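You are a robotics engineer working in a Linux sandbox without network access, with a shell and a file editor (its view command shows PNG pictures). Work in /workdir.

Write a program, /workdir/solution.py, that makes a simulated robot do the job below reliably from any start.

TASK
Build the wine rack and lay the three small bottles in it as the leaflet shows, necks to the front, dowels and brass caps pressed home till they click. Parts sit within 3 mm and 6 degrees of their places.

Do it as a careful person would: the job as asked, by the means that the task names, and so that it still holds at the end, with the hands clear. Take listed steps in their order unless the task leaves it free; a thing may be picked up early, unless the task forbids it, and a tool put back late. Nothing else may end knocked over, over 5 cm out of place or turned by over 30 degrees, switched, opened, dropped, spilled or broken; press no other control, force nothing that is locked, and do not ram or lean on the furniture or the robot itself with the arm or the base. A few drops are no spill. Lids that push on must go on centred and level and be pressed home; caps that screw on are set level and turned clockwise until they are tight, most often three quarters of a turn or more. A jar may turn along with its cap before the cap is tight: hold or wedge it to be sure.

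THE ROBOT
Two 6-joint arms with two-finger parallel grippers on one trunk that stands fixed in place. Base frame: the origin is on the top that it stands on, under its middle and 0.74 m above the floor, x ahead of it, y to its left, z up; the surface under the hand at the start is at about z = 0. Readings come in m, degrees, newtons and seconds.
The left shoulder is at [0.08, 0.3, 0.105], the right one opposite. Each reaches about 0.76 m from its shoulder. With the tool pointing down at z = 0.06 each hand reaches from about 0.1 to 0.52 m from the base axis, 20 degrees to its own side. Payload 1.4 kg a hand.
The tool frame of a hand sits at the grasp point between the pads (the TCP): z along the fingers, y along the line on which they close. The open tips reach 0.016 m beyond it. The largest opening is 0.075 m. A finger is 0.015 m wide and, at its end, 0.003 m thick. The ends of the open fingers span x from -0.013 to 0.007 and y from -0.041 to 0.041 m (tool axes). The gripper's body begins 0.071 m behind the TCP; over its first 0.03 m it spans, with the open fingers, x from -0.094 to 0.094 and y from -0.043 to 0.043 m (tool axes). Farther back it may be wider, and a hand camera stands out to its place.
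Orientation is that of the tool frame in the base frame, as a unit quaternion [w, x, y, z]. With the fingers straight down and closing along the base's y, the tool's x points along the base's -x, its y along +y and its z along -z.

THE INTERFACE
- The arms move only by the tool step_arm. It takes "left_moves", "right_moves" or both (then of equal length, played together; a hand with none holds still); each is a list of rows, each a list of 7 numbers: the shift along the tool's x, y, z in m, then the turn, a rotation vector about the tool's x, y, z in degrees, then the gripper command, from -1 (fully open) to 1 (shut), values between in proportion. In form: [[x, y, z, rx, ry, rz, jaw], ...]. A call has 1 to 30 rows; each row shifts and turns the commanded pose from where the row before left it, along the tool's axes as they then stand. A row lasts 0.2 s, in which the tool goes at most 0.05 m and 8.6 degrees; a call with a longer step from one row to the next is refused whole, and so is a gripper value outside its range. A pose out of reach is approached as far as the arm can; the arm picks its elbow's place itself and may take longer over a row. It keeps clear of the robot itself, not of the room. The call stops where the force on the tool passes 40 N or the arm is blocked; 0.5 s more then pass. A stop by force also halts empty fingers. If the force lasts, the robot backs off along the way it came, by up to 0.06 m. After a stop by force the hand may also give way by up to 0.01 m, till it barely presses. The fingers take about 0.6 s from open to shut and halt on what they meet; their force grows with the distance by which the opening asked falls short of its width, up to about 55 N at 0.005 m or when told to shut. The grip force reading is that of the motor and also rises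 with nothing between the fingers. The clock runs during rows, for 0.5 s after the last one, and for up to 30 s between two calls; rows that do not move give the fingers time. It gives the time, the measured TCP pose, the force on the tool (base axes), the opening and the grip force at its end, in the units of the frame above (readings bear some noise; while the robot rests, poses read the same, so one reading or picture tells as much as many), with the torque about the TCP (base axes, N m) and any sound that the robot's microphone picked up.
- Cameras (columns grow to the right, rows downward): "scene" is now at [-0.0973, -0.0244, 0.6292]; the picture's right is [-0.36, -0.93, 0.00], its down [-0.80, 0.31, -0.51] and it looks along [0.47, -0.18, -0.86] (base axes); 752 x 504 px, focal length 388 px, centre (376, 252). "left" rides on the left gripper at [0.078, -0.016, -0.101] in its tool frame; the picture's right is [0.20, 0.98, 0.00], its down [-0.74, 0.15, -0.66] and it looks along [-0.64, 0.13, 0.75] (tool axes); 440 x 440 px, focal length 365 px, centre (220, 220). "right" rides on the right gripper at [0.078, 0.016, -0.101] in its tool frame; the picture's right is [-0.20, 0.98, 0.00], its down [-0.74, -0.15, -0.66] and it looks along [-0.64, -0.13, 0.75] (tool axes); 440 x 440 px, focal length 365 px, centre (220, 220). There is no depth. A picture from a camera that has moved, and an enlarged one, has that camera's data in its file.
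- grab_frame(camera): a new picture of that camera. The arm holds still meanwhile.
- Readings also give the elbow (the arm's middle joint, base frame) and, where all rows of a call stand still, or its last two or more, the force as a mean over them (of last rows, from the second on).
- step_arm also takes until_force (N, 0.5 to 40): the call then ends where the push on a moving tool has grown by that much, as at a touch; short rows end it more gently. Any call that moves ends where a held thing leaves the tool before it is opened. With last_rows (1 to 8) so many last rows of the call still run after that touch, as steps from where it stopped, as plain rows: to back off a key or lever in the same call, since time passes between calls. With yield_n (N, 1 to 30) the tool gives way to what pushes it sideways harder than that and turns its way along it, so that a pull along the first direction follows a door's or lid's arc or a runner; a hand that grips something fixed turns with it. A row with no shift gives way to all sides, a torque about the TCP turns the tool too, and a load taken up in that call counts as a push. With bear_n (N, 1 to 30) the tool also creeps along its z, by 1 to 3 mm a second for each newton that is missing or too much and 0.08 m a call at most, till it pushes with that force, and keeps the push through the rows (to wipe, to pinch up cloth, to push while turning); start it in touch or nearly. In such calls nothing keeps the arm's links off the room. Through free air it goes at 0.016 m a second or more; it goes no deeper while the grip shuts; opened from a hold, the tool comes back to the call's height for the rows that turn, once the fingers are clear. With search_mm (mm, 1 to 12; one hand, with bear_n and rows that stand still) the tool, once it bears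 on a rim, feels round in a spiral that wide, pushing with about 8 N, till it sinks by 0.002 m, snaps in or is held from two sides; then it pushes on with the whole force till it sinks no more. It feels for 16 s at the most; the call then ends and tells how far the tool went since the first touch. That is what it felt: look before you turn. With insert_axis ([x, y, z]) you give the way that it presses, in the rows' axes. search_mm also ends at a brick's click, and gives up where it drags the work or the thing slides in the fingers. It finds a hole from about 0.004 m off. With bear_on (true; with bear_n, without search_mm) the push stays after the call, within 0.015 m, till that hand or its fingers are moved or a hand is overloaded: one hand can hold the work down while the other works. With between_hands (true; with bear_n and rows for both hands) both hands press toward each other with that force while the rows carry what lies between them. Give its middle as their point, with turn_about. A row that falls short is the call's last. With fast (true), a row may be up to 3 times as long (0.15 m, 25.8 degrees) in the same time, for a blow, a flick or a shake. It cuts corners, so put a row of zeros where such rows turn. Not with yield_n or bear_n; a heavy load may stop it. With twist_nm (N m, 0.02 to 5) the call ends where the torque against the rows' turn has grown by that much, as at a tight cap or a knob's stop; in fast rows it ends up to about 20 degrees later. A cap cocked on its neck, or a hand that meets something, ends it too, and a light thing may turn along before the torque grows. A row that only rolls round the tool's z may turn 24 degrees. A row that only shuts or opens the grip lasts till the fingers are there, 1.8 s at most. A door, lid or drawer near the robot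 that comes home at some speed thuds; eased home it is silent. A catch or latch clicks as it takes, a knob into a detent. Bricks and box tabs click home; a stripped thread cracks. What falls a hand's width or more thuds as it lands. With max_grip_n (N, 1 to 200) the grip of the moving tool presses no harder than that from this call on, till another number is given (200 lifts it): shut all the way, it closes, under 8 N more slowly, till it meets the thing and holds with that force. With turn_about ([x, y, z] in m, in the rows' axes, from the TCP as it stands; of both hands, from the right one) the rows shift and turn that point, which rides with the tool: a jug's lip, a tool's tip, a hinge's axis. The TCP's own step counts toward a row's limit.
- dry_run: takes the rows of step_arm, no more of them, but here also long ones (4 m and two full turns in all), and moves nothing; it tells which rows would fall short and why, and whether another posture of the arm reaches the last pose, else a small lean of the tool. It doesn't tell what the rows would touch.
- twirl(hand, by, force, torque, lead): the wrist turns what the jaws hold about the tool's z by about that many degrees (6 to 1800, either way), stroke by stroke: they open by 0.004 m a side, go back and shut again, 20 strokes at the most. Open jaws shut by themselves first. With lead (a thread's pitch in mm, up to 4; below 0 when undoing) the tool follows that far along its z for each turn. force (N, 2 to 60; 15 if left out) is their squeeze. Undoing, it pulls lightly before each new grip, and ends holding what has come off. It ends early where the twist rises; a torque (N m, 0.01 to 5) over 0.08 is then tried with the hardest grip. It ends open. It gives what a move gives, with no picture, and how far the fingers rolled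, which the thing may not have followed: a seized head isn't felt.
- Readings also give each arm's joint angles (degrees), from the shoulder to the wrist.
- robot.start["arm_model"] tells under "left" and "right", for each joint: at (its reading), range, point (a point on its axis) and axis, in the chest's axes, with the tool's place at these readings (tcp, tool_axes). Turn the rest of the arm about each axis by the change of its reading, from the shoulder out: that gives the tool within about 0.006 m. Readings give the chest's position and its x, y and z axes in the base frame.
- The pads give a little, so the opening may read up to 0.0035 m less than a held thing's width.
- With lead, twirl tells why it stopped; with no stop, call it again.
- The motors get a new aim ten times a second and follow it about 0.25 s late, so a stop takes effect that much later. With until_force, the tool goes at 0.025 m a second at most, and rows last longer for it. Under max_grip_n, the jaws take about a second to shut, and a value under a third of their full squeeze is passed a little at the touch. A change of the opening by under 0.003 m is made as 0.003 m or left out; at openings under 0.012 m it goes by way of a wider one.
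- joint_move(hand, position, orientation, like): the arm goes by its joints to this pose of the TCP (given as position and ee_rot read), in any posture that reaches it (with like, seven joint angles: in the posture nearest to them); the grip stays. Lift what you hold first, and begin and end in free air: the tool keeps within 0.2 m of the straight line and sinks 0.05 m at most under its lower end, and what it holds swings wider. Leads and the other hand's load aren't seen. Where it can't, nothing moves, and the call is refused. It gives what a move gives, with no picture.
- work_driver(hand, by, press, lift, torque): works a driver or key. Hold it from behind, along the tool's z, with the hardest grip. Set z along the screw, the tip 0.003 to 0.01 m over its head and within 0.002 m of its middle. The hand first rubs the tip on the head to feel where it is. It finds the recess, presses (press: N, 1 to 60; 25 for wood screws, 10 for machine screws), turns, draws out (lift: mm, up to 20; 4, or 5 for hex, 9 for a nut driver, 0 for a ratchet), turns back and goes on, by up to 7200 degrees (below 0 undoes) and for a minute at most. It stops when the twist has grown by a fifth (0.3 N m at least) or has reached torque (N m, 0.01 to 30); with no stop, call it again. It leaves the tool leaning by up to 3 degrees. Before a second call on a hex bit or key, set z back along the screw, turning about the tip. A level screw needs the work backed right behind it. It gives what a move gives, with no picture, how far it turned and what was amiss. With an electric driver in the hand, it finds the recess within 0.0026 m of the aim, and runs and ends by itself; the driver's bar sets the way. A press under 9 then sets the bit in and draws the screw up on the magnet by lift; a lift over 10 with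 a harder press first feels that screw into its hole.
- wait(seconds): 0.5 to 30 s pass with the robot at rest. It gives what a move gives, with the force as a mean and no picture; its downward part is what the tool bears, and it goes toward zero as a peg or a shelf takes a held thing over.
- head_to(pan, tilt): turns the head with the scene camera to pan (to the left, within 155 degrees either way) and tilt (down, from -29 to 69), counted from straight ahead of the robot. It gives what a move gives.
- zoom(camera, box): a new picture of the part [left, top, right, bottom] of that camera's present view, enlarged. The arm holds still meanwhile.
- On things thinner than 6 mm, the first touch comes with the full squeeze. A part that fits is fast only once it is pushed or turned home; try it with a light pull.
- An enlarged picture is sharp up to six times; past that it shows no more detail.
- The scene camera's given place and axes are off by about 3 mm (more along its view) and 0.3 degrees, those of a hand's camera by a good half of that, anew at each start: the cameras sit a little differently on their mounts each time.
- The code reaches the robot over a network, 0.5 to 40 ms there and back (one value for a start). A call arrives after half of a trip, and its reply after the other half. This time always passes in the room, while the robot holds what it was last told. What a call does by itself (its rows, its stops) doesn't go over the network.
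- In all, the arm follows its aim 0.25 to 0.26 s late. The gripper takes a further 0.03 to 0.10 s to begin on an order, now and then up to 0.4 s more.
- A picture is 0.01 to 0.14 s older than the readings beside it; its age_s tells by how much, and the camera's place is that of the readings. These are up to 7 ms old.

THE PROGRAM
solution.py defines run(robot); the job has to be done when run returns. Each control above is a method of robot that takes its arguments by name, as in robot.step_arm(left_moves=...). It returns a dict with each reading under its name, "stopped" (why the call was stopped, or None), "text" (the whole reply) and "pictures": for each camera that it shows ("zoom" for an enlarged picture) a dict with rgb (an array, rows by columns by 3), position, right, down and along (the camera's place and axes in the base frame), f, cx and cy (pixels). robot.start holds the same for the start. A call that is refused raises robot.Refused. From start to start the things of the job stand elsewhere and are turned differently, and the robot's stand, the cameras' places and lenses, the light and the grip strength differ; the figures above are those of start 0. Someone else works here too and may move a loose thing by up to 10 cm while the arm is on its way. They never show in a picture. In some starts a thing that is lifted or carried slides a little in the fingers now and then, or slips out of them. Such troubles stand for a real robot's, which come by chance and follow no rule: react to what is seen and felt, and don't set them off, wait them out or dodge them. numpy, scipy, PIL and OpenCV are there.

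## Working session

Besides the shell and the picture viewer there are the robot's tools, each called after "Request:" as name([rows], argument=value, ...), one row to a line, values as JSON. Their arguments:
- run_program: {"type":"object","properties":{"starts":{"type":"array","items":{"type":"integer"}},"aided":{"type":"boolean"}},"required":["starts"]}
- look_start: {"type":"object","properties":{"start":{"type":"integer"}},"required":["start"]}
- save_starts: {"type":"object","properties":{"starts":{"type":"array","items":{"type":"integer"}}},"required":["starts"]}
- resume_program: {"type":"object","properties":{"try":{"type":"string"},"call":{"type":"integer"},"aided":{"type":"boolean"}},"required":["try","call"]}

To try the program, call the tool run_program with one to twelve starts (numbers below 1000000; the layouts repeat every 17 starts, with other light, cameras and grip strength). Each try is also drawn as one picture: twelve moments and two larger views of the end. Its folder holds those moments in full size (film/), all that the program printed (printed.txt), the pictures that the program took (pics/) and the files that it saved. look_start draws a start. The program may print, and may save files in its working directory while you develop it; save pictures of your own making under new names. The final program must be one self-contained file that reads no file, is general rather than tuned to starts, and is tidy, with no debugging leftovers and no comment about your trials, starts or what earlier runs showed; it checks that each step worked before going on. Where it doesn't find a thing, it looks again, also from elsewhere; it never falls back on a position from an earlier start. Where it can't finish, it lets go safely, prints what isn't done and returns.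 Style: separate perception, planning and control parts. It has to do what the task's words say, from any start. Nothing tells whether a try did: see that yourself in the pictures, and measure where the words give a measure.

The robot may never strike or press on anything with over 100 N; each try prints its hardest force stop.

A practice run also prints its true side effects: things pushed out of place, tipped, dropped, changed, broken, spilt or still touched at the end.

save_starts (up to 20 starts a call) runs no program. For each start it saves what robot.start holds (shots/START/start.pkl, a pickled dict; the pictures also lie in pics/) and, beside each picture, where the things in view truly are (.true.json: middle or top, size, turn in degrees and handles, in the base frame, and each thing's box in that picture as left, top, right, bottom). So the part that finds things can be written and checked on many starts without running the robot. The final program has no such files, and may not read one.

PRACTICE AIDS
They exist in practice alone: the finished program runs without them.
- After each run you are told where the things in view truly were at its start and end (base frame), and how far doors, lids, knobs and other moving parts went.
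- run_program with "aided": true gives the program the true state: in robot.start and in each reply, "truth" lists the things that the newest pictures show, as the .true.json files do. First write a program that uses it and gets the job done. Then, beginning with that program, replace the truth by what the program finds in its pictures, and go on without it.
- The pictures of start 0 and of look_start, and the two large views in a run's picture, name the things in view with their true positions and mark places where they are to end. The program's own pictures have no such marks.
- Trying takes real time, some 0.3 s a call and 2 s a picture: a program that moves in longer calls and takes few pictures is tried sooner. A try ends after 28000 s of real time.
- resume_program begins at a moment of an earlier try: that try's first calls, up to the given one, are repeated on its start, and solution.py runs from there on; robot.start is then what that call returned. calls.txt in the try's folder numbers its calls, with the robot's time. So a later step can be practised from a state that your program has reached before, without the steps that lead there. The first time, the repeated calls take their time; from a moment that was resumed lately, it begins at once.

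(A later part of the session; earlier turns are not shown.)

```bash
cd /workdir; cat src/10_geometry* src/20_models*
```

```text
from contextlib import contextmanager, suppress
from functools import cache, cached_property
from itertools import chain, filterfalse, islice, product, takewhile

import cv2
import numpy as np
from scipy.spatial.transform import Rotation

# ======================================================================================
# Geometry: poses are 4 x 4 matrices, twists are three shifts and a rotation vector
# ======================================================================================

MM = 0.001
DEG = np.pi / 180
EX, EY, EZ = np.eye(3)


def rot(axis, angle):
    return cv2.Rodrigues(np.asarray(axis, float) * angle)[0]


def pose(R=np.eye(3), p=(0, 0, 0)):
    T = np.eye(4)
    T[:3, :3], T[:3, 3] = R, p
    return T


def shift(x=0.0, y=0.0, z=0.0):
    return pose(p=(x, y, z))


def about(point, yaw):
    """A turn about the upright through a point."""
    return shift(*point) @ turn(EZ, yaw) @ shift(*-point)


def above(T, height):
    return shift(z=height) @ T


def turn(axis, angle):
    return pose(rot(axis, angle))


def level(x, y, z, yaw=0.0):
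    return pose(rot(EZ, yaw), (x, y, z))


def inv(T):
    return pose(T[:3, :3].T, -T[:3, :3].T @ T[:3, 3])


def apply(T, X):
    return np.asarray(X) @ T[:3, :3].T + T[:3, 3]


def norm(v):
    return np.sqrt((np.asarray(v, float) ** 2).sum(-1))


def unit(v):
    return np.asarray(v, float) / np.maximum(norm(v), 1e-12)[..., None]


def wrap(angle, period=2 * np.pi):
    return (angle + period / 2) % period - period / 2


def bearing(v):
    return np.arctan2(v[1], v[0])


def twist(v):
    return pose(rot(v[3:6], 1.0), v[:3])


def untwist(T):
    return np.r_[T[:3, 3], Rotation.from_matrix(T[:3, :3]).as_rotvec()]


def adjoint(T):
    """Takes a twist in the frame T to the same motion as a twist of the outer frame."""
    A = np.zeros((6, 6))
    A[:3, :3] = A[3:, 3:] = T[:3, :3]
    A[:3, 3:] = np.cross(T[:3, 3], T[:3, :3].T).T
    return A


def blend(A, B, k):
    """The pose a share k of the way from A to B."""
    return A @ twist(k * untwist(inv(A) @ B))


def line_samples(a, b, step):
    a, b = np.asarray(a, float), np.asarray(b, float)
    n = max(1, int(round(norm(b - a) / step)))
    return a + (b - a) * (np.arange(n)[:, None] + 0.5) / n, np.tile(unit(b - a), (n, 1))


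def circle_samples(centre, radius, step):
    n = max(12, int(round(2 * np.pi * radius / step)))
    a = (np.arange(n) + 0.5) * 2 * np.pi / n
    out = np.c_[np.cos(a), np.sin(a), np.zeros(n)]
    return np.asarray(centre) + radius * out, np.c_[-out[:, 1], out[:, 0], out[:, 2]], out


class Shape:
    """A solid made of boxes (low, high), cylinders along z (radius, bottom, top) and hulls (normals, limits)."""

    def __init__(self, boxes=(), cylinders=(), hulls=(), corners=()):
        self.boxes = np.array(boxes, float).reshape(-1, 2, 3)
        self.cylinders = np.array(cylinders, float).reshape(-1, 3)
        self.hulls = [(np.r_[np.eye(3), -np.eye(3)], np.r_[high, -low]) for low, high in self.boxes] + list(hulls)
        corners = np.array([*corners, *self.boxes.reshape(-1, 3),
                            *(c for r, a, b in self.cylinders for c in ((-r, -r, a), (r, r, b)))])
        self.low, self.high = corners.min(0), corners.max(0)
        self.middle, self.reach = (self.low + self.high) / 2, norm(self.high - self.low) / 2

    def hides(self, eye, X, grow):
        """Which of the points X the solid, grown by that much, covers as seen from the eye (own frame)."""
        d = eye - X
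        hit = np.zeros(len(X), bool)
        for normals, limits in self.hulls:
            rate = d @ normals.T + 1e-12
            t = (limits + grow - X @ normals.T) / rate
            hit |= np.where(rate < 0, t, 0).max(1) < np.where(rate > 0, t, 1).min(1)
        for radius, bottom, top in self.cylinders:
            dd, dx = (d[:, :2] ** 2).sum(1) + 1e-12, (d[:, :2] * X[:, :2]).sum(1)
            root = np.sqrt(np.maximum(dx * dx - dd * ((X[:, :2] ** 2).sum(1) - (radius + grow) ** 2), 0))
            a, b = (np.array([[bottom - grow], [top + grow]]) - X[:, 2]) / (d[:, 2] + 1e-12)
            hit |= (np.maximum(np.maximum((-dx - root) / dd, np.minimum(a, b)), 0)
                    < np.minimum(np.minimum((-dx + root) / dd, np.maximum(a, b)), 1))
        return hit

    def distance(self, X):
        """Signed distance of points (own frame) from the boxes and cylinders."""
        gaps = [np.maximum(low - X, X - high) for low, high in self.boxes]
        gaps += [np.stack([np.hypot(X[:, 0], X[:, 1]) - r, np.maximum(a - X[:, 2], X[:, 2] - b)], -1)
                 for r, a, b in self.cylinders]
        return np.min([norm(np.maximum(gap, 0)) + np.minimum(gap.max(-1), 0) for gap in gaps], 0)

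    def outward(self, X):
        """The directions away from the solid's core at points of its surface."""
        depth = (self.high - self.low).min() / 2
        return unit(X - np.clip(X, self.low + depth, self.high - depth))

    def outline(self, eye, step):
        """Visible edge points, their tangents and their weights (own frame)."""
        X, D, W = zip(*self.edges(eye, step))
        W = np.concatenate([np.full(len(x), w) for x, w in zip(X, W)])
        X, D = np.concatenate(X), np.concatenate(D)
        seen = ~self.hides(eye, X, -0.5 * MM)
        return X[seen], D[seen], W[seen]


class Turned(Shape):
    """A body of revolution about z; its profile lists (radius, z, weight as a crease) in mm."""

    def __init__(self, profile, cylinders):
        super().__init__(cylinders=np.array(cylinders) * MM)
        self.profile = np.array(profile, float) * [MM, MM, 1]
        side = np.diff(self.profile[:, :2], axis=0)
        self.normals = unit(np.c_[side[:, 1], -side[:, 0]])
        self.radius, self.length = self.profile[:, :2].max(0)
        heights = np.linspace(0, self.length, int(self.length / (6 * MM)) + 2)
        radii = np.interp(heights, self.profile[1:-1, 1] + 1e-9 * np.arange(len(profile) - 2), self.profile[1:-1, 0])
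        self.skin = np.concatenate([circle_samples([0, 0, z], r, 8 * MM)[0] for r, z in zip(radii, heights)])

    def edges(self, eye, step):
        reach = np.hypot(eye[0], eye[1]) + 1e-9
        for (r0, z0, _), (r1, z1, _), (nr, nz) in zip(self.profile, self.profile[1:], self.normals):
            c = (nr * r0 - nz * (eye[2] - z0)) / (nr * reach) if abs(nr) > 1e-6 else 2
            if abs(c) < 1 and np.hypot(r1 - r0, z1 - z0) > 0.4 * step:
                for a in bearing(eye) + np.arccos(c) * np.array([-1, 1]):
                    u = np.array([np.cos(a), np.sin(a)])
                    yield *line_samples([*(r0 * u), z0], [*(r1 * u), z1], step), 1.0
        for (r, z, crease), below, above in zip(self.profile[1:-1], self.normals, self.normals[1:]):
            X, D, out = circle_samples([0, 0, z], r, step)
            sight = eye - X
            view = np.c_[(sight * out).sum(1), sight[:, 2]]
            a, b = view @ below > 0, view @ above > 0
            if below[0] * above[1] - below[1] * above[0] > 1e-6:
                yield X[a != b], D[a != b], 1.0
            if crease:
                yield X[a & b], D[a & b], crease


class Bar(Shape):
    """A side profile (x, z) drawn out along y, with upright holes (x, y, top, radius); all in mm."""

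    def __init__(self, profile, width, boxes, holes=()):
        self.profile, self.half = np.array(profile, float) * MM, width / 2 * MM
        super().__init__([([x0 * MM, -self.half, 0], [x1 * MM, self.half, top * MM]) for x0, x1, top in boxes])
        self.holes = np.array(holes, float).reshape(-1, 4) * MM
        rim = np.concatenate([line_samples(p, q, 8 * MM)[0] for p, q in zip(self.profile, np.roll(self.profile, -1, 0))])
        self.skin = np.concatenate([np.insert(np.r_[rim, self.profile], 1, y, 1) for y in (-self.half, 0, self.half)])

    def edges(self, eye, step):
        P, Q = self.profile, np.roll(self.profile, -1, axis=0)
        normal = unit(np.c_[Q[:, 1] - P[:, 1], P[:, 0] - Q[:, 0]])
        front = ((eye[[0, 2]] - P) * normal).sum(1) > 0
        for i, (p, q) in enumerate(zip(P, Q)):
            for y in (-self.half, self.half):
                side = (eye[1] - y) * y > 0
                if side or front[i]:
                    weight = 0.3 if i == 0 and not front[0] else 0.6 if side and front[i] else 1.0
                    yield *line_samples([p[0], y, p[1]], [q[0], y, q[1]], step), weight
            if (front[i] or front[i - 1]) and normal[i] @ normal[i - 1] < 0.8:
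                weight = 0.3 if i < 2 and not front[0] else 0.6 if front[i] and front[i - 1] else 1.0
                yield *line_samples([p[0], -self.half, p[1]], [p[0], self.half, p[1]], step), weight
        for x, y, top, radius in self.holes:
            if not 0 < eye[2] < top:
                yield *circle_samples([x, y, top if eye[2] > 0 else 0], radius, step * 0.6)[:2], 1.0


class Group(Shape):
    """Bars at poses that keep their sides along the axes."""

    def __init__(self, *members):
        self.members = members
        super().__init__([np.sort(apply(T, box), 0) for bar, T in members for box in bar.boxes])
        self.skin = np.concatenate([apply(T, bar.skin) for bar, T in members])

    def edges(self, eye, step):
        for bar, T in self.members:
            for X, D, weight in bar.edges(apply(inv(T), eye), step):
                yield apply(T, X), D @ T[:3, :3].T, weight


class Loft(Shape):
    """Rectangles (z, x0, x1, y0, y1) in mm, from high z to low, joined by flat faces; the first ones give edges."""

    def __init__(self, sections, edged):
        self.rings = np.array([[(x0, y0, z), (x1, y0, z), (x1, y1, z), (x0, y1, z)] for z, x0, x1, y0, y1 in sections]) * MM
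        self.edged, hulls = edged, []
        for a, b in zip(self.rings, self.rings[1:]):
            normals = np.r_[unit(np.cross(b - a, np.roll(a, -1, 0) - a)), [EZ, -EZ]]
            hulls.append((normals, (normals * np.r_[a, a[:1], b[:1]]).sum(1)))
        super().__init__(hulls=hulls, corners=self.rings.reshape(-1, 3))
        lines = [(a[k], b[k]) for a, b in zip(self.rings, self.rings[1:]) for k in range(4)]
        lines += [(a[k] + share * (a[k + 1] - a[k]), b[k] + share * (b[k + 1] - b[k]))
                  for a, b in zip(self.rings, self.rings[1:]) for k in (0, 2) for share in (1 / 3, 2 / 3)]
        self.skin = np.concatenate([self.rings[0]] + [line_samples(a, b, 7 * MM)[0] for a, b in lines])

    def edges(self, eye, step):
        for i, (a, b, (normals, limits)) in enumerate(zip(self.rings[:self.edged], self.rings[1:], self.hulls)):
            front = normals @ eye > limits
            for k in range(4):
                if front[k] != front[(k - 1) % 4]:
                    yield *line_samples(a[k], b[k], step), 1.0
                if i == 0 and front[k] != front[4]:
                    yield *line_samples(a[k], a[(k + 1) % 4], step / 3), 1.0


# ======================================================================================
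# Models: the kit, the leaflet's plan and the robot's build
# ======================================================================================

def slab(length, width, height, holes=()):
    x = length / 2
    return Bar([(-x, 0), (x, 0), (x, height), (-x, height)], width, [(-x, x, height)], holes)


def rail(height, notches, depth, radius):
    top = [(110, 20)] + ([(70, 20), (70, height)] if height > 20 else [])
    half = np.arccos(1 - depth / radius)
    boxes, edge = [(-110, 110, min(20, height - depth))], 70 if height > 20 else 110
    for x in notches:
        top += [(x + radius * np.sin(a), height - depth + radius * (1 - np.cos(a))) for a in np.linspace(half, -half, 9)]
        boxes.append((x + radius * np.sin(half), edge, height))
        edge = x - radius * np.sin(half)
    boxes.append((-70 if height > 20 else -110, edge, height))
    top += ([(-70, height), (-70, 20)] if height > 20 else []) + [(-110, 20)]
    return Bar([(-110, 0), (110, 0)] + top, 24, boxes, [(-95, 0, 20, 6.5), (95, 0, 20, 6.5)])


CORNERS = [(x, y) for y in (60, -60) for x in (-95, 95)]
DOME = [(10.3 * np.cos(a) ** 0.93, 14.5 + 7.5 * np.sin(a) ** 0.93, 0) for a in np.linspace(0, np.pi / 2, 7)[:-1]]
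BOTTLE = Turned([(0, 0, 0), (23.5, 0, 0.3), (26, 3, 0), (26, 19, 0.6), (26, 26, 0.6), (26, 78.5, 0.6), (26, 89.5, 0.6),
                 (26, 114, 0), (12, 140, 0), (12, 152.5, 1), (12, 190, 0.6), (0, 190, 0)],
                [(26, 2, 114), (19, 113, 127), (12, 126, 190)])
SHAPES = {
    "leaflet": slab(2, 420, 297),
    "parts board": Group((slab(290, 250, 9), np.eye(4)),
                         (slab(24, 222, 15, [(0, y, 15, 7) for y in (-93, -31, 31, 93)]), shift(-123 * MM, 0, 9 * MM))),
    "bottle board": Group((slab(290, 250, 9), np.eye(4)), (slab(24, 230, 30), shift(-19 * MM, 0, 9 * MM)),
                          (slab(24, 230, 19), shift(101 * MM, 0, 9 * MM))),
    "plinth": slab(230, 160, 16, [(x, y, 16, 6.3) for x, y in CORNERS]),
    "low back rail": rail(20, [37, -37], 13, 27),
    "low neck rail": rail(32, [37, -37], 11, 13),
    "top back rail": rail(20, [0], 13, 27),
    "top neck rail": rail(32, [0], 11, 13),
    "dowel": Turned([(0, 0, 0), (4.4, 0, 0.5), (5.9, 1.5, 0), (5.9, 46.5, 0), (4.4, 48, 0.5), (0, 48, 0)], [(5.9, 1, 47)]),
    "post": Turned([(0, 0, 0), (12, 0, 1), (12, 49.7, 0.7), (6, 49.7, 0.4), (6, 81.1, 0.2), (4.1, 83, 0.4), (0, 83, 0)],
                   [(12, 0, 49.7), (6, 49, 82)]),
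    "cap": Turned([(0, 0, 0), (10.3, 0, 1), *DOME, (0, 22, 0)], [(10.3, 0, 15), (7, 14, 20)]),
    "rose": BOTTLE, "chardonnay": BOTTLE, "merlot": BOTTLE,
}
BOARDS = ["parts board", "bottle board"]
RAILS = ["low back rail", "low neck rail", "top back rail", "top neck rail"]
BOTTLES = ["rose", "chardonnay", "merlot"]
FIXTURES = ["leaflet"] + BOARDS
KIT = FIXTURES + ["plinth"] + BOTTLES + RAILS + 4 * ["cap"] + 4 * ["post"] + 4 * ["dowel"]


class Place:
    """A part's place in the plinth's frame, whose y points to the back, and the places of the pegs that it goes over."""

    def __init__(self, kind, x, y, z, pegs=()):
        self.kind, self.pegs, self.part, self.mends = kind, pegs, None, 0
        self.local = shift(x * MM, y * MM, z * MM) @ turn(EX, np.pi / 2 * (kind in BOTTLES))
        self.clicks = kind in ("dowel", "cap")
        self.mouths = np.array([(-95, 0, 0), (95, 0, 0)] if kind in RAILS else [(0, 0, 0)]) * MM
        self.ends = self.mouths if kind in RAILS else np.outer((0, SHAPES[kind].length), EZ)

    def error(self, T):
        """How far the ends of a part at T in the plinth's frame are aside of their places, and how far above them."""
        orders = (1, -1) if self.kind in ["dowel", *RAILS] else (1,)
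        off = min((apply(T, self.ends[::order]) - apply(self.local, self.ends) for order in orders), key=lambda off: norm(off).sum())
        return norm(off[:, :2]).max(), off[:, 2].max()


def leaflet():
    """The steps of the leaflet, each a list of places."""
    dowels = [Place("dowel", x, y, 4) for x, y in CORNERS]
    posts = [Place("post", x, y, 36, [dowel]) for (x, y), dowel in zip(CORNERS, dowels)]
    return [dowels,
            [Place("low back rail", 0, 60, 16, dowels[:2]), Place("low neck rail", 0, -60, 16, dowels[2:])],
            [Place("rose", -37, 95, 49), Place("chardonnay", 37, 95, 49)],
            posts,
            [Place("top back rail", 0, 60, 86, posts[:2]), Place("top neck rail", 0, -60, 86, posts[2:])],
            [Place("cap", x, y, 106, [post]) for (x, y), post in zip(CORNERS, posts)],
            [Place("merlot", 0, 95, 119)]]


# The boards' seats for parts
SLOTS = {"dowel": ("parts board", [shift(-123 * MM, y * MM, 11 * MM) for y in (-93, -31, 31, 93)]),
         **{kind: ("bottle board", [shift(135 * MM, y * MM, 43 * MM) @ turn(EY, -np.pi / 2) for y in (-80, 0, 80)]) for kind in BOTTLES}}

# What things can rest on: x from, x to, half the width and the height, in mm
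TOPS = {"parts board": [(-145, 145, 125, 9)], "bottle board": [(-145, 145, 125, 9), (-31, 150, 115, 17)], "plinth": [(-115, 115, 80, 16)]}

# Colours against the table's (log brightness, red over green, green over blue), their spreads, and where they show (mm)
WOOD = (-0.15, 0.16, 0.33), (0.6, 0.11, 0.18)
CAPSULE = [(0, 0, z) for z in (162, 171, 180)]
LOOKS = {
    "leaflet": ((0.3, 0.01, 0.06), (0.3, 0.08, 0.13), [(0, y, z) for y in (-185, -40, 40, 185) for z in (20, 50)]),
    "parts board": (*WOOD, [(x, y, 9) for x in (-140, -95, -50) for y in (-115, -60, 0, 60, 115)]),
    "bottle board": (*WOOD, [(x, y, 9) for x in (-140, -95, -50) for y in (-115, -60, 0, 60, 115)]),
    "plinth": ((0.33, 0.01, 0.06), (0.22, 0.08, 0.13), [(x, y, 16) for x in (-105, 0, 105) for y in (-45, 0, 45)]),
    **{kind: ((-0.9, 0.3, 0.2), (0.65, 0.15, 0.22), [(x, 0, 9) for x in (-102, -65, 0, 65, 102)]) for kind in RAILS},
    "rose": ((0, 0.37, -0.13), (0.5, 0.15, 0.15), CAPSULE),
    "chardonnay": ((-0.14, 0.12, 1.0), (0.5, 0.12, 0.35), CAPSULE),
    "merlot": ((-0.85, 1.05, -0.13), (0.7, 0.35, 0.25), CAPSULE),
    "cap": ((-0.7, 0.25, 1.0), (0.9, 0.22, 0.45), [(0, 0, z) for z in (2, 7, 12)]),
    "post": (*WOOD, [(0, 0, z) for z in (8, 25, 45, 75)]),
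    "dowel": (*WOOD, [(0, 0, z) for z in (8, 24, 40)]),
}
BOTTLE_WEIGHT = 3.0
DRAG, DRAG_RADIUS = 8.0, 0.125
WORK_AREA = np.array([(0.05, -0.66), (0.56, 0.40)])

SIDE = {"left": 1.0, "right": -1.0}
JOINT_LOW = np.array([-148, -88, 2, -88, 2, -118]) * DEG
JOINT_HIGH = np.array([173, 118, 175, 88, 178, 118]) * DEG
FINGER_SECTIONS = [(15.7, -5.85, 6.05, 0.1, 2.8), (-11.4, -29.4, 6.3, 0.8, 7.45), (-40, -51.4, 6.4, 2.7, 19.2),
                   (-48, -68, 6.5, 3, 25), (-56, -97, 6.5, 3, 26)]
FINGERS = {1: Loft(FINGER_SECTIONS, 2), -1: Loft([(z, a, b, -d, -c) for z, a, b, c, d in FINGER_SECTIONS], 2)}
PALM = Shape(np.array([[(-97, -42, -85), (7, 42, -54)], [(-72, -28, -140), (-16, 28, -85)]]) * MM)
HAND_CAMERA = Shape(np.array([[(68, -27, -124), (98, 27, -92)], [(-16, -20, -124), (80, 20, -110)]]) * MM)
FULL_GAP = 75 * MM

# Joint angles in which an arm waits, and the right one's way from there out of the scene camera's sight
PARKED = {"left": np.array([-25, -20, 100, 70, 90, 0]) * DEG, "right": np.array([-30, -10, 90, 65, 90, 0]) * DEG}
ASIDE = list(np.array([[-95, 0, 80, 60, 90, 0], [-95, 50, 30, 70, 90, 0]]) * DEG)


def forward(hand, q):
    """The tool's pose at joint angles q, with a point on each joint's axis and the axes."""
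    s = SIDE[hand]
    points = np.array([(60, 300, 64), (80, 300, 105), (80, 300, 369), (325, 300, 429), (325, 300, 355), (325, 300, 319.7)])
    points = points * [MM, s * MM, MM]
    axes = np.array([-s * EZ, EY, EY, EY, s * EX, s * EZ])
    T = np.eye(4)
    for j, angle in enumerate(q - np.array([0, 0, 90, 90, 90, 0]) * DEG):
        R = rot(axes[j], angle)
        T = T @ pose(R, points[j] - R @ points[j])
        points[j], axes[j] = apply(T, points[j]), T[:3, :3] @ axes[j]
    return T @ pose(np.diag([-1.0, 1, -1]), (0.281, 0.3 * s, 0.1887)), points, axes


def inverse(hand, T):
    """The joint angles that put the tool at T, or None beyond the arm's length."""
    s = SIDE[hand]
    wrist = T[:3, 3] - 0.1663 * T[:3, 2] - 0.044 * T[:3, 0] - (0.06, 0.3 * s, 0.105)
    azimuth = bearing(wrist)
    R = rot(EZ, -azimuth) @ T[:3, :3]
    roll, pitch = np.arcsin(np.clip(R[1, 2], -1, 1)), np.arctan2(-R[0, 2], -R[2, 2])
    spin = bearing(-(rot(EY, pitch) @ rot(EX, roll)).T @ R[:, 0])
    r, h = np.hypot(wrist[0], wrist[1]) - 0.02 + 0.074 * np.sin(pitch), wrist[2] + 0.074 * np.cos(pitch)
    upper, fore = 0.264, np.hypot(0.245, 0.06)
    c = (r * r + h * h - upper ** 2 - fore ** 2) / (2 * upper * fore)
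    if abs(c) > 1:
        return None
    bend = np.arccos(c)
    shoulder = np.arctan2(r, h) - np.arctan2(fore * np.sin(bend), upper + fore * np.cos(bend))
    elbow = bend + np.arctan2(0.06, 0.245)
    return np.array([-s * azimuth, shoulder, elbow, pitch + np.pi - shoulder - elbow, np.pi / 2 + s * roll, s * spin])


def joint_room(q):
    return -np.inf if q is None else min((q - JOINT_LOW).min(), (JOINT_HIGH - q).min())


def weight_torques(hand, q):
    T, points, axes = forward(hand, q)
    centres = np.array([points[0], points[1:3].mean(0), points[2:4].mean(0), points[4], points[5], apply(T, (-0.035, 0, -0.095))])
    weights = 9.81 * np.array([0, 1.2, 1.0, 0.45, 0.35, 0.6])
    return np.array([np.cross(weights[j:] @ (centres[j:] - points[j]), -EZ) @ axes[j] for j in range(6)])


def tool_turn(heading, lean):
    """The fingers point down and lean forward along the heading; the jaws close level."""
    return pose(rot(EZ, heading) @ rot(EY, -lean) @ np.diag([-1.0, 1, -1]))
```

```bash
cd /workdir; cp -r src src_bak6; cat src/30_pictures* src/40_belief*
```

```text
# ======================================================================================
# Perception: edges in pictures
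# ======================================================================================

class View:
    """A picture with its camera; T takes camera coordinates (right, down, along) to the base frame as reported."""

    def __init__(self, rgb, f, c, T):
        self.rgb, self.f, self.c, self.T = rgb, f, c, T
        self.size, self.cache = np.array(rgb.shape[1::-1]), {}

    @classmethod
    def of(cls, picture):
        u, _, vt = np.linalg.svd(np.c_[picture["right"], picture["down"], picture["along"]])
        centre = np.array([picture["cx"], picture["cy"]], float) - 0.5
        return cls(np.asarray(picture["rgb"]), float(picture["f"]), centre, pose(u @ vt, picture["position"]))

    @cached_property
    def tone(self):
        return np.log(self.rgb.astype(np.float32) + 14)

    def crop(self, uv, margin):
        """The part of the picture round these pixels."""
        low = np.clip(uv.min(0) - margin, 0, self.size - 16).astype(int)
        high = np.clip(uv.max(0) + margin, low + 16, self.size).astype(int)
        return View(self.rgb[low[1]:high[1], low[0]:high[0]], self.f, self.c - low, self.T)

    def scaled(self, f):
        k = f / self.f
        rgb = cv2.resize(self.rgb, None, fx=k, fy=k, interpolation=cv2.INTER_AREA if k < 1 else cv2.INTER_CUBIC)
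        return View(rgb, f, (self.c + 0.5) * k - 0.5, self.T)

    def paste(self, tile):
        """Lays in a sharper picture of a part, evened out to this one's exposure."""
        k = self.f / tile.f
        warp, size = np.c_[k * np.eye(2), self.c - k * tile.c], tuple(self.size)
        under = cv2.warpAffine(self.rgb, warp, tuple(tile.size), flags=cv2.WARP_INVERSE_MAP, borderMode=cv2.BORDER_REPLICATE)
        under, over = (cv2.blur(rgb.astype(np.float32) + 14, (121, 121)) for rgb in (under, tile.rgb))
        even = np.clip((tile.rgb + np.float32(14)) * under / over - 14, 0, 255).astype(np.uint8)
        cv2.warpAffine(even, warp, size, self.rgb, cv2.INTER_LINEAR, cv2.BORDER_TRANSPARENT)

    def pixels(self, P):
        """Pixels of points given in camera coordinates."""
        return self.c + self.f * P[..., :2] / np.maximum(P[..., 2:], 1e-3)

    def inside(self, uv):
        return ((uv >= 3) & (uv <= self.size - 4)).all(-1)

    def slopes(self, blur):
        """The colour gradients, scaled so that a step of height 1 gives 1."""
        if blur not in self.cache:
            smooth = cv2.GaussianBlur(self.tone, (0, 0), blur)
            gain = np.sqrt(2 * np.pi * (blur ** 2 + 0.6)) / 8
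            self.cache[blur] = [cv2.Sobel(smooth, cv2.CV_32F, a, 1 - a, scale=gain) for a in (1, 0)]
        return self.cache[blur]

    def edge_maps(self, blur):
        """How clearly an edge passes each pixel, for eight directions of its normal."""
        gx, gy = self.slopes(blur)
        mx, my = gx.mean(-1), gy.mean(-1)
        cx, cy = gx - mx[..., None], gy - my[..., None]
        xx, xy, yy = mx * mx + 3 * (cx * cx).sum(-1), mx * my + 3 * (cx * cy).sum(-1), my * my + 3 * (cy * cy).sum(-1)
        maps = []
        for a in np.arange(8) * np.pi / 8:
            c, s = float(np.cos(a)), float(np.sin(a))
            across = np.maximum(xx * c * c + 2 * xy * c * s + yy * s * s, 0)
            step = np.maximum(np.sqrt(across) - np.sqrt(np.maximum(xx + yy - across, 0)), 0) ** 2
            maps.append(step / (step + 0.1 ** 2))
        return np.array(maps, np.float32)


def direction_bins(normal):
    return np.round(np.arctan2(normal[..., 1], normal[..., 0]) * 8 / np.pi).astype(int) % 8


def sample(image, uv):
    flat = np.ascontiguousarray(uv, np.float32).reshape(-1, 2)
    count = len(flat)
    flat = np.vstack([flat, np.zeros((1024 - count % 1024, 2), np.float32)]).reshape(-1, 1024, 2)
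    out = cv2.remap(image, flat, None, cv2.INTER_LINEAR, borderMode=cv2.BORDER_REPLICATE)
    return out.reshape(-1, *image.shape[2:])[:count].reshape(*np.shape(uv)[:-1], *image.shape[2:])


def contrast(view, uv, normal, blur):
    """The height of the colour step across edges with these normals, less what runs the other way."""
    gx, gy = (sample(g, uv) for g in view.slopes(blur))
    nx, ny = normal[..., :1], normal[..., 1:]

    def size(g):
        mean = g.mean(-1)
        return np.sqrt(mean ** 2 + 3 * ((g - mean[..., None]) ** 2).sum(-1))
    return np.maximum(size(gx * nx + gy * ny) - size(gy * nx - gx * ny), 0)


def uncovered(P, covers):
    """Which points (camera frame) none of the covers (shape, pose in the camera frame, margin) hides."""
    free = np.ones(len(P), bool)
    sight = unit(P)
    for shape, M, grow in covers:
        middle = apply(M, shape.middle)
        near = free & (middle @ middle - np.maximum(sight @ middle, 0) ** 2 < (shape.reach + 2 * abs(grow)) ** 2)
        if near.any():
            back = inv(M)
            free[near] = ~shape.hides(back[:3, 3], apply(back, P[near]), grow)
    return free


def visible_edges(view, shape, M, covers=(), spacing=5.0):
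    """Edge points and tangents (own frame) of a shape at M (camera frame) that the picture shows, with weights."""
    eye = inv(M)[:3, 3]
    reach = norm(eye - np.clip(eye, shape.low, shape.high))
    X, D, W = shape.outline(eye, max(spacing * reach / view.f, shape.reach / 75))
    P = apply(M, X)
    keep = view.inside(view.pixels(P)) & (P[:, 2] > 0.02)
    keep[keep] = uncovered(P[keep], covers)
    X, D = X[keep], D[keep]
    return X, D, W[keep] * np.clip(1.5 * norm(np.cross(D, unit(X - eye))), 0.1, 1)


def project_edges(view, M, X, D):
    """Pixels and picture normals of edge points."""
    P = apply(M, X)
    uv = view.pixels(P)
    along = unit(view.pixels(P + 1e-4 * D @ M[:3, :3].T) - uv)
    return uv, np.c_[-along[:, 1], along[:, 0]]


def edge_gradients(view, P, normal):
    """How far edge points (camera frame) move along their normals for each part of a twist of that frame."""
    g = np.c_[normal, -(normal * P[:, :2]).sum(1) / P[:, 2]] * (view.f / P[:, 2:])
    return np.c_[g, np.cross(P, g)]


def match_edges(view, uv, normal, span):
    """For each edge point, the offset along its normal to the likeliest edge within span pixels, and its clearness."""
    blur = 1.0 if span < 7 else 1.6 if span < 16 else 3.0
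    offsets = np.linspace(-span, span, 2 * int(min(span * 1.5, 18)) + 1)
    along = np.c_[normal[:, 1], -normal[:, 0]]
    spots = uv[:, None] + offsets[None, :, None] * normal[:, None]
    c = sum(contrast(view, spots + k * blur * along[:, None], normal[:, None], blur) for k in (-1, 1)) / 2
    peak = (c[:, 1:-1] >= c[:, :-2]) & (c[:, 1:-1] > c[:, 2:])
    merit = peak * c[:, 1:-1] / (c[:, 1:-1] + 0.2) * np.exp(-0.8 * (offsets[1:-1] / span) ** 2)
    rows, best = np.arange(len(uv)), merit.argmax(1) + 1
    a, b, d = c[rows, best - 1], c[rows, best], c[rows, best + 1]
    fine = np.clip(0.5 * (a - d) / np.minimum(a - 2 * b + d, -1e-9), -0.5, 0.5)
    return offsets[best] + fine * (offsets[1] - offsets[0]), peak[rows, best - 1] * b ** 2 / (b ** 2 + 0.08 ** 2)


def best_slide(view, uv, normal, weight, span):
    """The shift and roll of all edge points, within span pixels, that lays them best on edges; gives their new pixels."""
    cell = max(1, int(span / 24))
    pad = int(span / cell) + 1
    maps = np.array([cv2.resize(m, None, fx=1 / cell, fy=1 / cell, interpolation=cv2.INTER_AREA)
                     for m in view.edge_maps(1.6 if cell == 1 else 3.0)])
    maps = np.pad(maps - maps.mean(), ((0, 0), (2 * pad, 2 * pad), (2 * pad, 2 * pad)))
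    offsets = np.arange(-pad, pad + 1) * cell
    prior = np.exp(-0.4 * (offsets[:, None] ** 2 + offsets ** 2) / span ** 2)
    best, centre = (-np.inf, uv), uv.mean(0)
    for roll in np.array([0, -2, 2, -4, 4][:1 + 2 * min(int(span / 20), 2)]) * DEG:
        turned = centre + (uv - centre) @ rot(EZ, roll)[:2, :2].T
        spots = np.clip(np.round((turned + 0.5) / cell - 0.5).astype(int) + pad, 0, np.array(maps.shape[:0:-1]) - 2 * pad - 1)
        score = prior * sum(w * maps[k, v:v + 2 * pad + 1, u:u + 2 * pad + 1]
                            for (u, v), k, w in zip(spots, direction_bins(normal), weight))
        if score.max() > best[0]:
            best = score.max(), turned + offsets[np.array(np.unravel_index(score.argmax(), score.shape))[::-1]]
    return best[1]


# ======================================================================================
# Perception: one Kalman filter over the cameras' mounts, the arms' errors and the parts' places
# ======================================================================================

def spread(shifts, turns):
    """A covariance of a twist from deviations in mm and degrees."""
    return np.diag(np.r_[np.broadcast_to(shifts, 3) * MM, np.broadcast_to(turns, 3) * DEG] ** 2)


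class Belief:
    """A Gaussian over all unknowns, which their owners hold as blocks."""

    def __init__(self):
        self.mean, self.cov = np.zeros(0), np.zeros((0, 0))

    def add(self, cov, mean=0.0):
        block = slice(len(self.mean), len(self.mean) + len(cov))
        self.mean, self.cov = np.r_[self.mean, np.broadcast_to(mean, len(cov))], np.pad(self.cov, (0, len(cov)))
        self.cov[block, block] = cov
        return block

    def reset(self, block, cov):
        self.mean[block] = self.cov[block] = self.cov[:, block] = 0
        self.cov[block, block] = cov

    def loosen(self, block, cov, keep=1.0):
        """Adds uncertainty to a block, of whose old value only the share keep lasts."""
        self.mean[block] *= keep
        self.cov[block] *= keep
        self.cov[:, block] *= keep
        self.cov[block, block] += cov

    def observe(self, gradient, error, noise):
        """Takes in one measured number that is off by this error from what the mean gives."""
        reach = self.cov @ gradient
        gain = reach / (gradient @ reach + noise ** 2)
        self.mean, self.cov = self.mean + gain * error, self.cov - np.outer(gain, reach)


class Frame:
    """A pose that hangs on a parent frame (or the room), uncertain by a twist in its own axes."""

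    def __init__(self, belief, parent, local, cov):
        self.belief, self.parent, self.local = belief, parent, local
        self.block = None if cov is None else belief.add(cov)

    def linear(self, x):
        """The pose for the unknowns x, and its twist in the room for a change of each of them."""
        T, J = self.parent.linear(x) if self.parent else (np.eye(4), np.zeros((6, len(x))))
        T = T @ self.local
        if self.block:
            T = T @ twist(x[self.block])
            J[:, self.block] += adjoint(T)
        return T, J

    @property
    def pose(self):
        return self.linear(self.belief.mean)[0]

    @property
    def offset(self):
        """The pose in the parent's frame."""
        return self.local @ twist(self.belief.mean[self.block]) if self.block else self.local

    def attach(self, parent, T, cov, axes=None):
        """Hangs the frame on a parent at the room pose T; cov is that of a twist of the frame axes (default: level at T)."""
        A = adjoint(inv(T) @ (shift(*T[:3, 3]) if axes is None else axes))
        self.parent, self.local = parent, inv(parent.pose) @ T if parent else T
        self.belief.reset(self.block, A @ cov @ A.T)

    def doubt(self, cov, axes=None):
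        """Adds the uncertainty of a twist of the frame axes (default: level at its own place)."""
        T = self.pose
        A = adjoint(inv(T) @ (shift(*T[:3, 3]) if axes is None else axes))
        self.belief.loosen(self.block, A @ cov @ A.T)

    def reframe(self, T):
        """Calls another room pose the frame's own, for a thing that looks the same there."""
        change, cov = inv(self.pose) @ T, self.belief.cov
        self.local, self.belief.mean[self.block] = self.offset @ change, 0
        cov[self.block] = adjoint(inv(change)) @ cov[self.block]
        cov[:, self.block] = cov[:, self.block] @ adjoint(inv(change)).T


class Part(Frame):
    """A frame with a shape; its state is lost, loose, held, fitted or built in."""

    def __init__(self, belief, kind, shape, parent=None, cov=np.zeros((6, 6))):
        super().__init__(belief, parent, np.eye(4), cov)
        self.kind, self.shape, self.state, self.clicked = kind, shape, "lost", False

    @property
    def middle(self):
        return apply(self.pose, self.shape.middle)

    @property
    def upright(self):
        return self.pose[2, 2] > 0.85

    @property
    def toppled(self):
        return self.kind in ("dowel", "post", "cap") and not self.upright


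class Linkage:
    """Where an arm's tool truly is at given angles: joint offsets, sag, a shifted base and a rest that varies with posture."""
    REST = spread(0.5, 0.15)

    def __init__(self, belief, hand):
        self.belief, self.hand, self.angles = belief, hand, None
        self.offsets = belief.add(np.eye(6) * (1.5 * DEG) ** 2)
        self.sag = belief.add(np.diag(np.array([0, 0.04, 0.06, 0.25, 0.4, 0]) * DEG) ** 2, np.array([0, 0.04, 0.07, 0.45, 1.0, 0]) * DEG)
        self.base, self.rest = belief.add(spread(5, 0.7)), belief.add(self.REST)
        self.fingers = [Part(belief, "finger", FINGERS[side], self, cov=None) for side in (1, -1)]

    def linear(self, x, angles=None):
        angles = self.angles if angles is None else angles
        torques, B = weight_torques(self.hand, angles), twist(x[self.base])
        T, points, axes = forward(self.hand, angles + x[self.offsets] + x[self.sag] * torques)
        T = B @ T @ twist(x[self.rest])
        J = np.zeros((6, len(x)))
        J[:, self.offsets] = adjoint(B) @ np.c_[np.cross(points, axes), axes].T
        J[:, self.sag] = J[:, self.offsets] * torques
        J[:, self.base], J[:, self.rest] = adjoint(B), adjoint(T)
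        return T, J

    @property
    def pose(self):
        return self.at(self.angles)

    def at(self, angles):
        return self.linear(self.belief.mean, angles)[0]

    def solve(self, T, rounds=2):
        """The angles at which the tool truly is at T, or None."""
        x = self.belief.mean
        bent = inverse(self.hand, inv(twist(x[self.base])) @ T @ inv(twist(x[self.rest])))
        if bent is None:
            return None
        angles = bent - x[self.offsets]
        for _ in range(rounds):
            angles = bent - x[self.offsets] - x[self.sag] * weight_torques(self.hand, angles)
        return angles

    def update(self, angles, gap):
        if self.angles is not None:
            keep = np.exp(-norm(angles - self.angles) / (40 * DEG))
            self.belief.loosen(self.rest, (1 - keep ** 2) * self.REST, keep)
        self.angles = angles
        for finger, side in zip(self.fingers, (1, -1)):
            finger.local = shift(y=side * gap / 2)

    def body(self, angles):
        """The arm as shapes with their poses."""
        T, points = self.at(angles), forward(self.hand, angles)[1]
        pieces = [(finger.shape, T @ finger.local) for finger in self.fingers] + [(PALM, T), (HAND_CAMERA, T)]
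        joints = [points[0] * (1, 1, 0), *points[1:4], points[5]]
        for a, b in zip(joints, joints[1:]):
            axis = unit(b - a)
            along = pose(rot(unit(np.cross(EZ, axis)), np.arccos(axis[2])), a)
            pieces.append((Shape(cylinders=[(0.036, -0.035, norm(b - a) + 0.035)]), along))
        return pieces


class Match:
    """The outcome of laying parts on a picture: a new mean and covariance, and how well each part's edges were met."""

    def __init__(self, mean, cov, support, seen):
        self.mean, self.cov, self.support, self.seen = mean, cov, support, seen


STRETCH = 0.7 * MM * 24 * MM


def align(belief, view, camera, parts, covers, slide=()):
    """An iterated Kalman step that lays the parts' edges on the picture's; covers are (shape, room pose, margin).

    Light makes things look a little larger or smaller than they are, so each part may swell and stretch as a whole.
    """
    def relate(x):
        C, Jc = camera.linear(x)
        back = inv(C)
        frames = [part.linear(x) for part in parts]
        return back, [back @ T for T, _ in frames], np.concatenate([adjoint(back) @ (J - Jc) for _, J in frames])

    def outlines(back, poses):
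        fixed = [(shape, back @ T, grow) for shape, T, grow in covers]
        moving = [(part.shape, M, 1.2 * MM if part.kind == "finger" else 0.0) for part, M in zip(parts, poses)]
        return [visible_edges(view, part.shape, M, fixed + moving[:i] + moving[i + 1:])
                for i, (part, M) in enumerate(zip(parts, poses))]

    x, count = belief.mean.copy(), len(parts)
    back, poses, J = relate(x)
    edges = outlines(back, poses)
    blocks = [slice(6 * i, 6 * i + 6) for i in range(count)]
    S, spans = J @ belief.cov @ J.T, np.full(count, 2.5)
    for i, (M, (X, D, _)) in enumerate(zip(poses, edges)):
        if len(X):
            G = edge_gradients(view, apply(M, X), project_edges(view, M, X, D)[1])
            spans[i] += 2.5 * np.sqrt(np.percentile(((G @ S[blocks[i], blocks[i]]) * G).sum(1), 80))
    final = False
    for turn_number in range(12):
        flat = [project_edges(view, M, X, D) for M, (X, D, _) in zip(poses, edges)]
        wide = [i for i in range(count) if turn_number == 0 and parts[i] in slide and spans[i] > 12 and len(edges[i][0])]
        if wide:
            uv, normal, W = (np.concatenate([(*flat[i], edges[i][2])[k] for i in wide]) for k in range(3))
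            slid = ((best_slide(view, uv, normal, W, min(spans[wide].max(), 110)) - uv) * normal).sum(1)
            slid = dict(zip(wide, np.split(slid, np.cumsum([len(edges[i][0]) for i in wide])[:-1])))
        spans = np.minimum(spans, 36)
        rows = {}
        for i, (M, (X, _, W), (uv, normal)) in enumerate(zip(poses, edges, flat)):
            if len(X) and (i in wide or not wide):
                P = apply(M, X)
                offset, clear = (slid[i], np.ones(len(X))) if i in wide else match_edges(view, uv, normal, spans[i])
                noise = np.hypot(0.5, 0.12 * MM * view.f / np.median(P[:, 2]))
                G = edge_gradients(view, P, normal)
                shape = parts[i].shape
                growth = np.array([0.7 * noise * np.median(P[:, 2]) / view.f * shape.outward(X),
                                   STRETCH / shape.reach ** 2 * (X - shape.middle)])
                rows[i] = G, offset, W * clear, noise, (G[:, :3] * (growth @ M[:3, :3].T)).sum(-1)
        S, moved, step = J @ belief.cov @ J.T, J @ (x - belief.mean), np.zeros(6 * count)
        for tight in (0.6, 0.4, 0.25, 0.25):
            A, b = np.zeros((6 * count, 6 * count)), np.zeros(6 * count)
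            for i, (G, offset, W, noise, swell) in rows.items():
                width = max(tight * spans[i], 1.5 * noise)
                w = W / (1 + len(W) / 40) / max(noise, 0.1 * spans[i]) ** 2
                if i not in wide:
                    w = w / (1 + ((offset - G @ step[blocks[i]]) / width) ** 2) ** 2
                weighted = G.T * w - (G.T * w) @ swell.T @ np.linalg.solve(np.eye(2) + (swell * w) @ swell.T, swell * w)
                A[blocks[i], blocks[i]], b[blocks[i]] = weighted @ G, weighted @ offset
            gain = np.linalg.inv(np.eye(6 * count) + A @ S)
            pull = gain @ (b + A @ moved)
            step = S @ pull - moved
        reach = belief.cov @ J.T
        x = belief.mean + reach @ pull
        if final:
            break
        final = spans.max() <= 4
        back, poses, J = relate(x)
        if wide or final or turn_number == 2:
            edges = outlines(back, poses)
        spans = np.maximum(np.minimum(spans * 0.65, 20 if wide else 36), 2.5)
    support, seen = dict.fromkeys(parts, 0.0), dict.fromkeys(parts, 0.0)
    for i, (G, offset, W, noise, swell) in rows.items():
        seen[parts[i]] = edges[i][2].sum()
        support[parts[i]] = W @ np.exp(-0.5 * ((offset - G @ step[blocks[i]]) / (2.5 * noise)) ** 2) / seen[parts[i]]
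    cov = belief.cov - reach @ gain @ A @ reach.T
    return Match(x, (cov + cov.T) / 2, support, seen)
```

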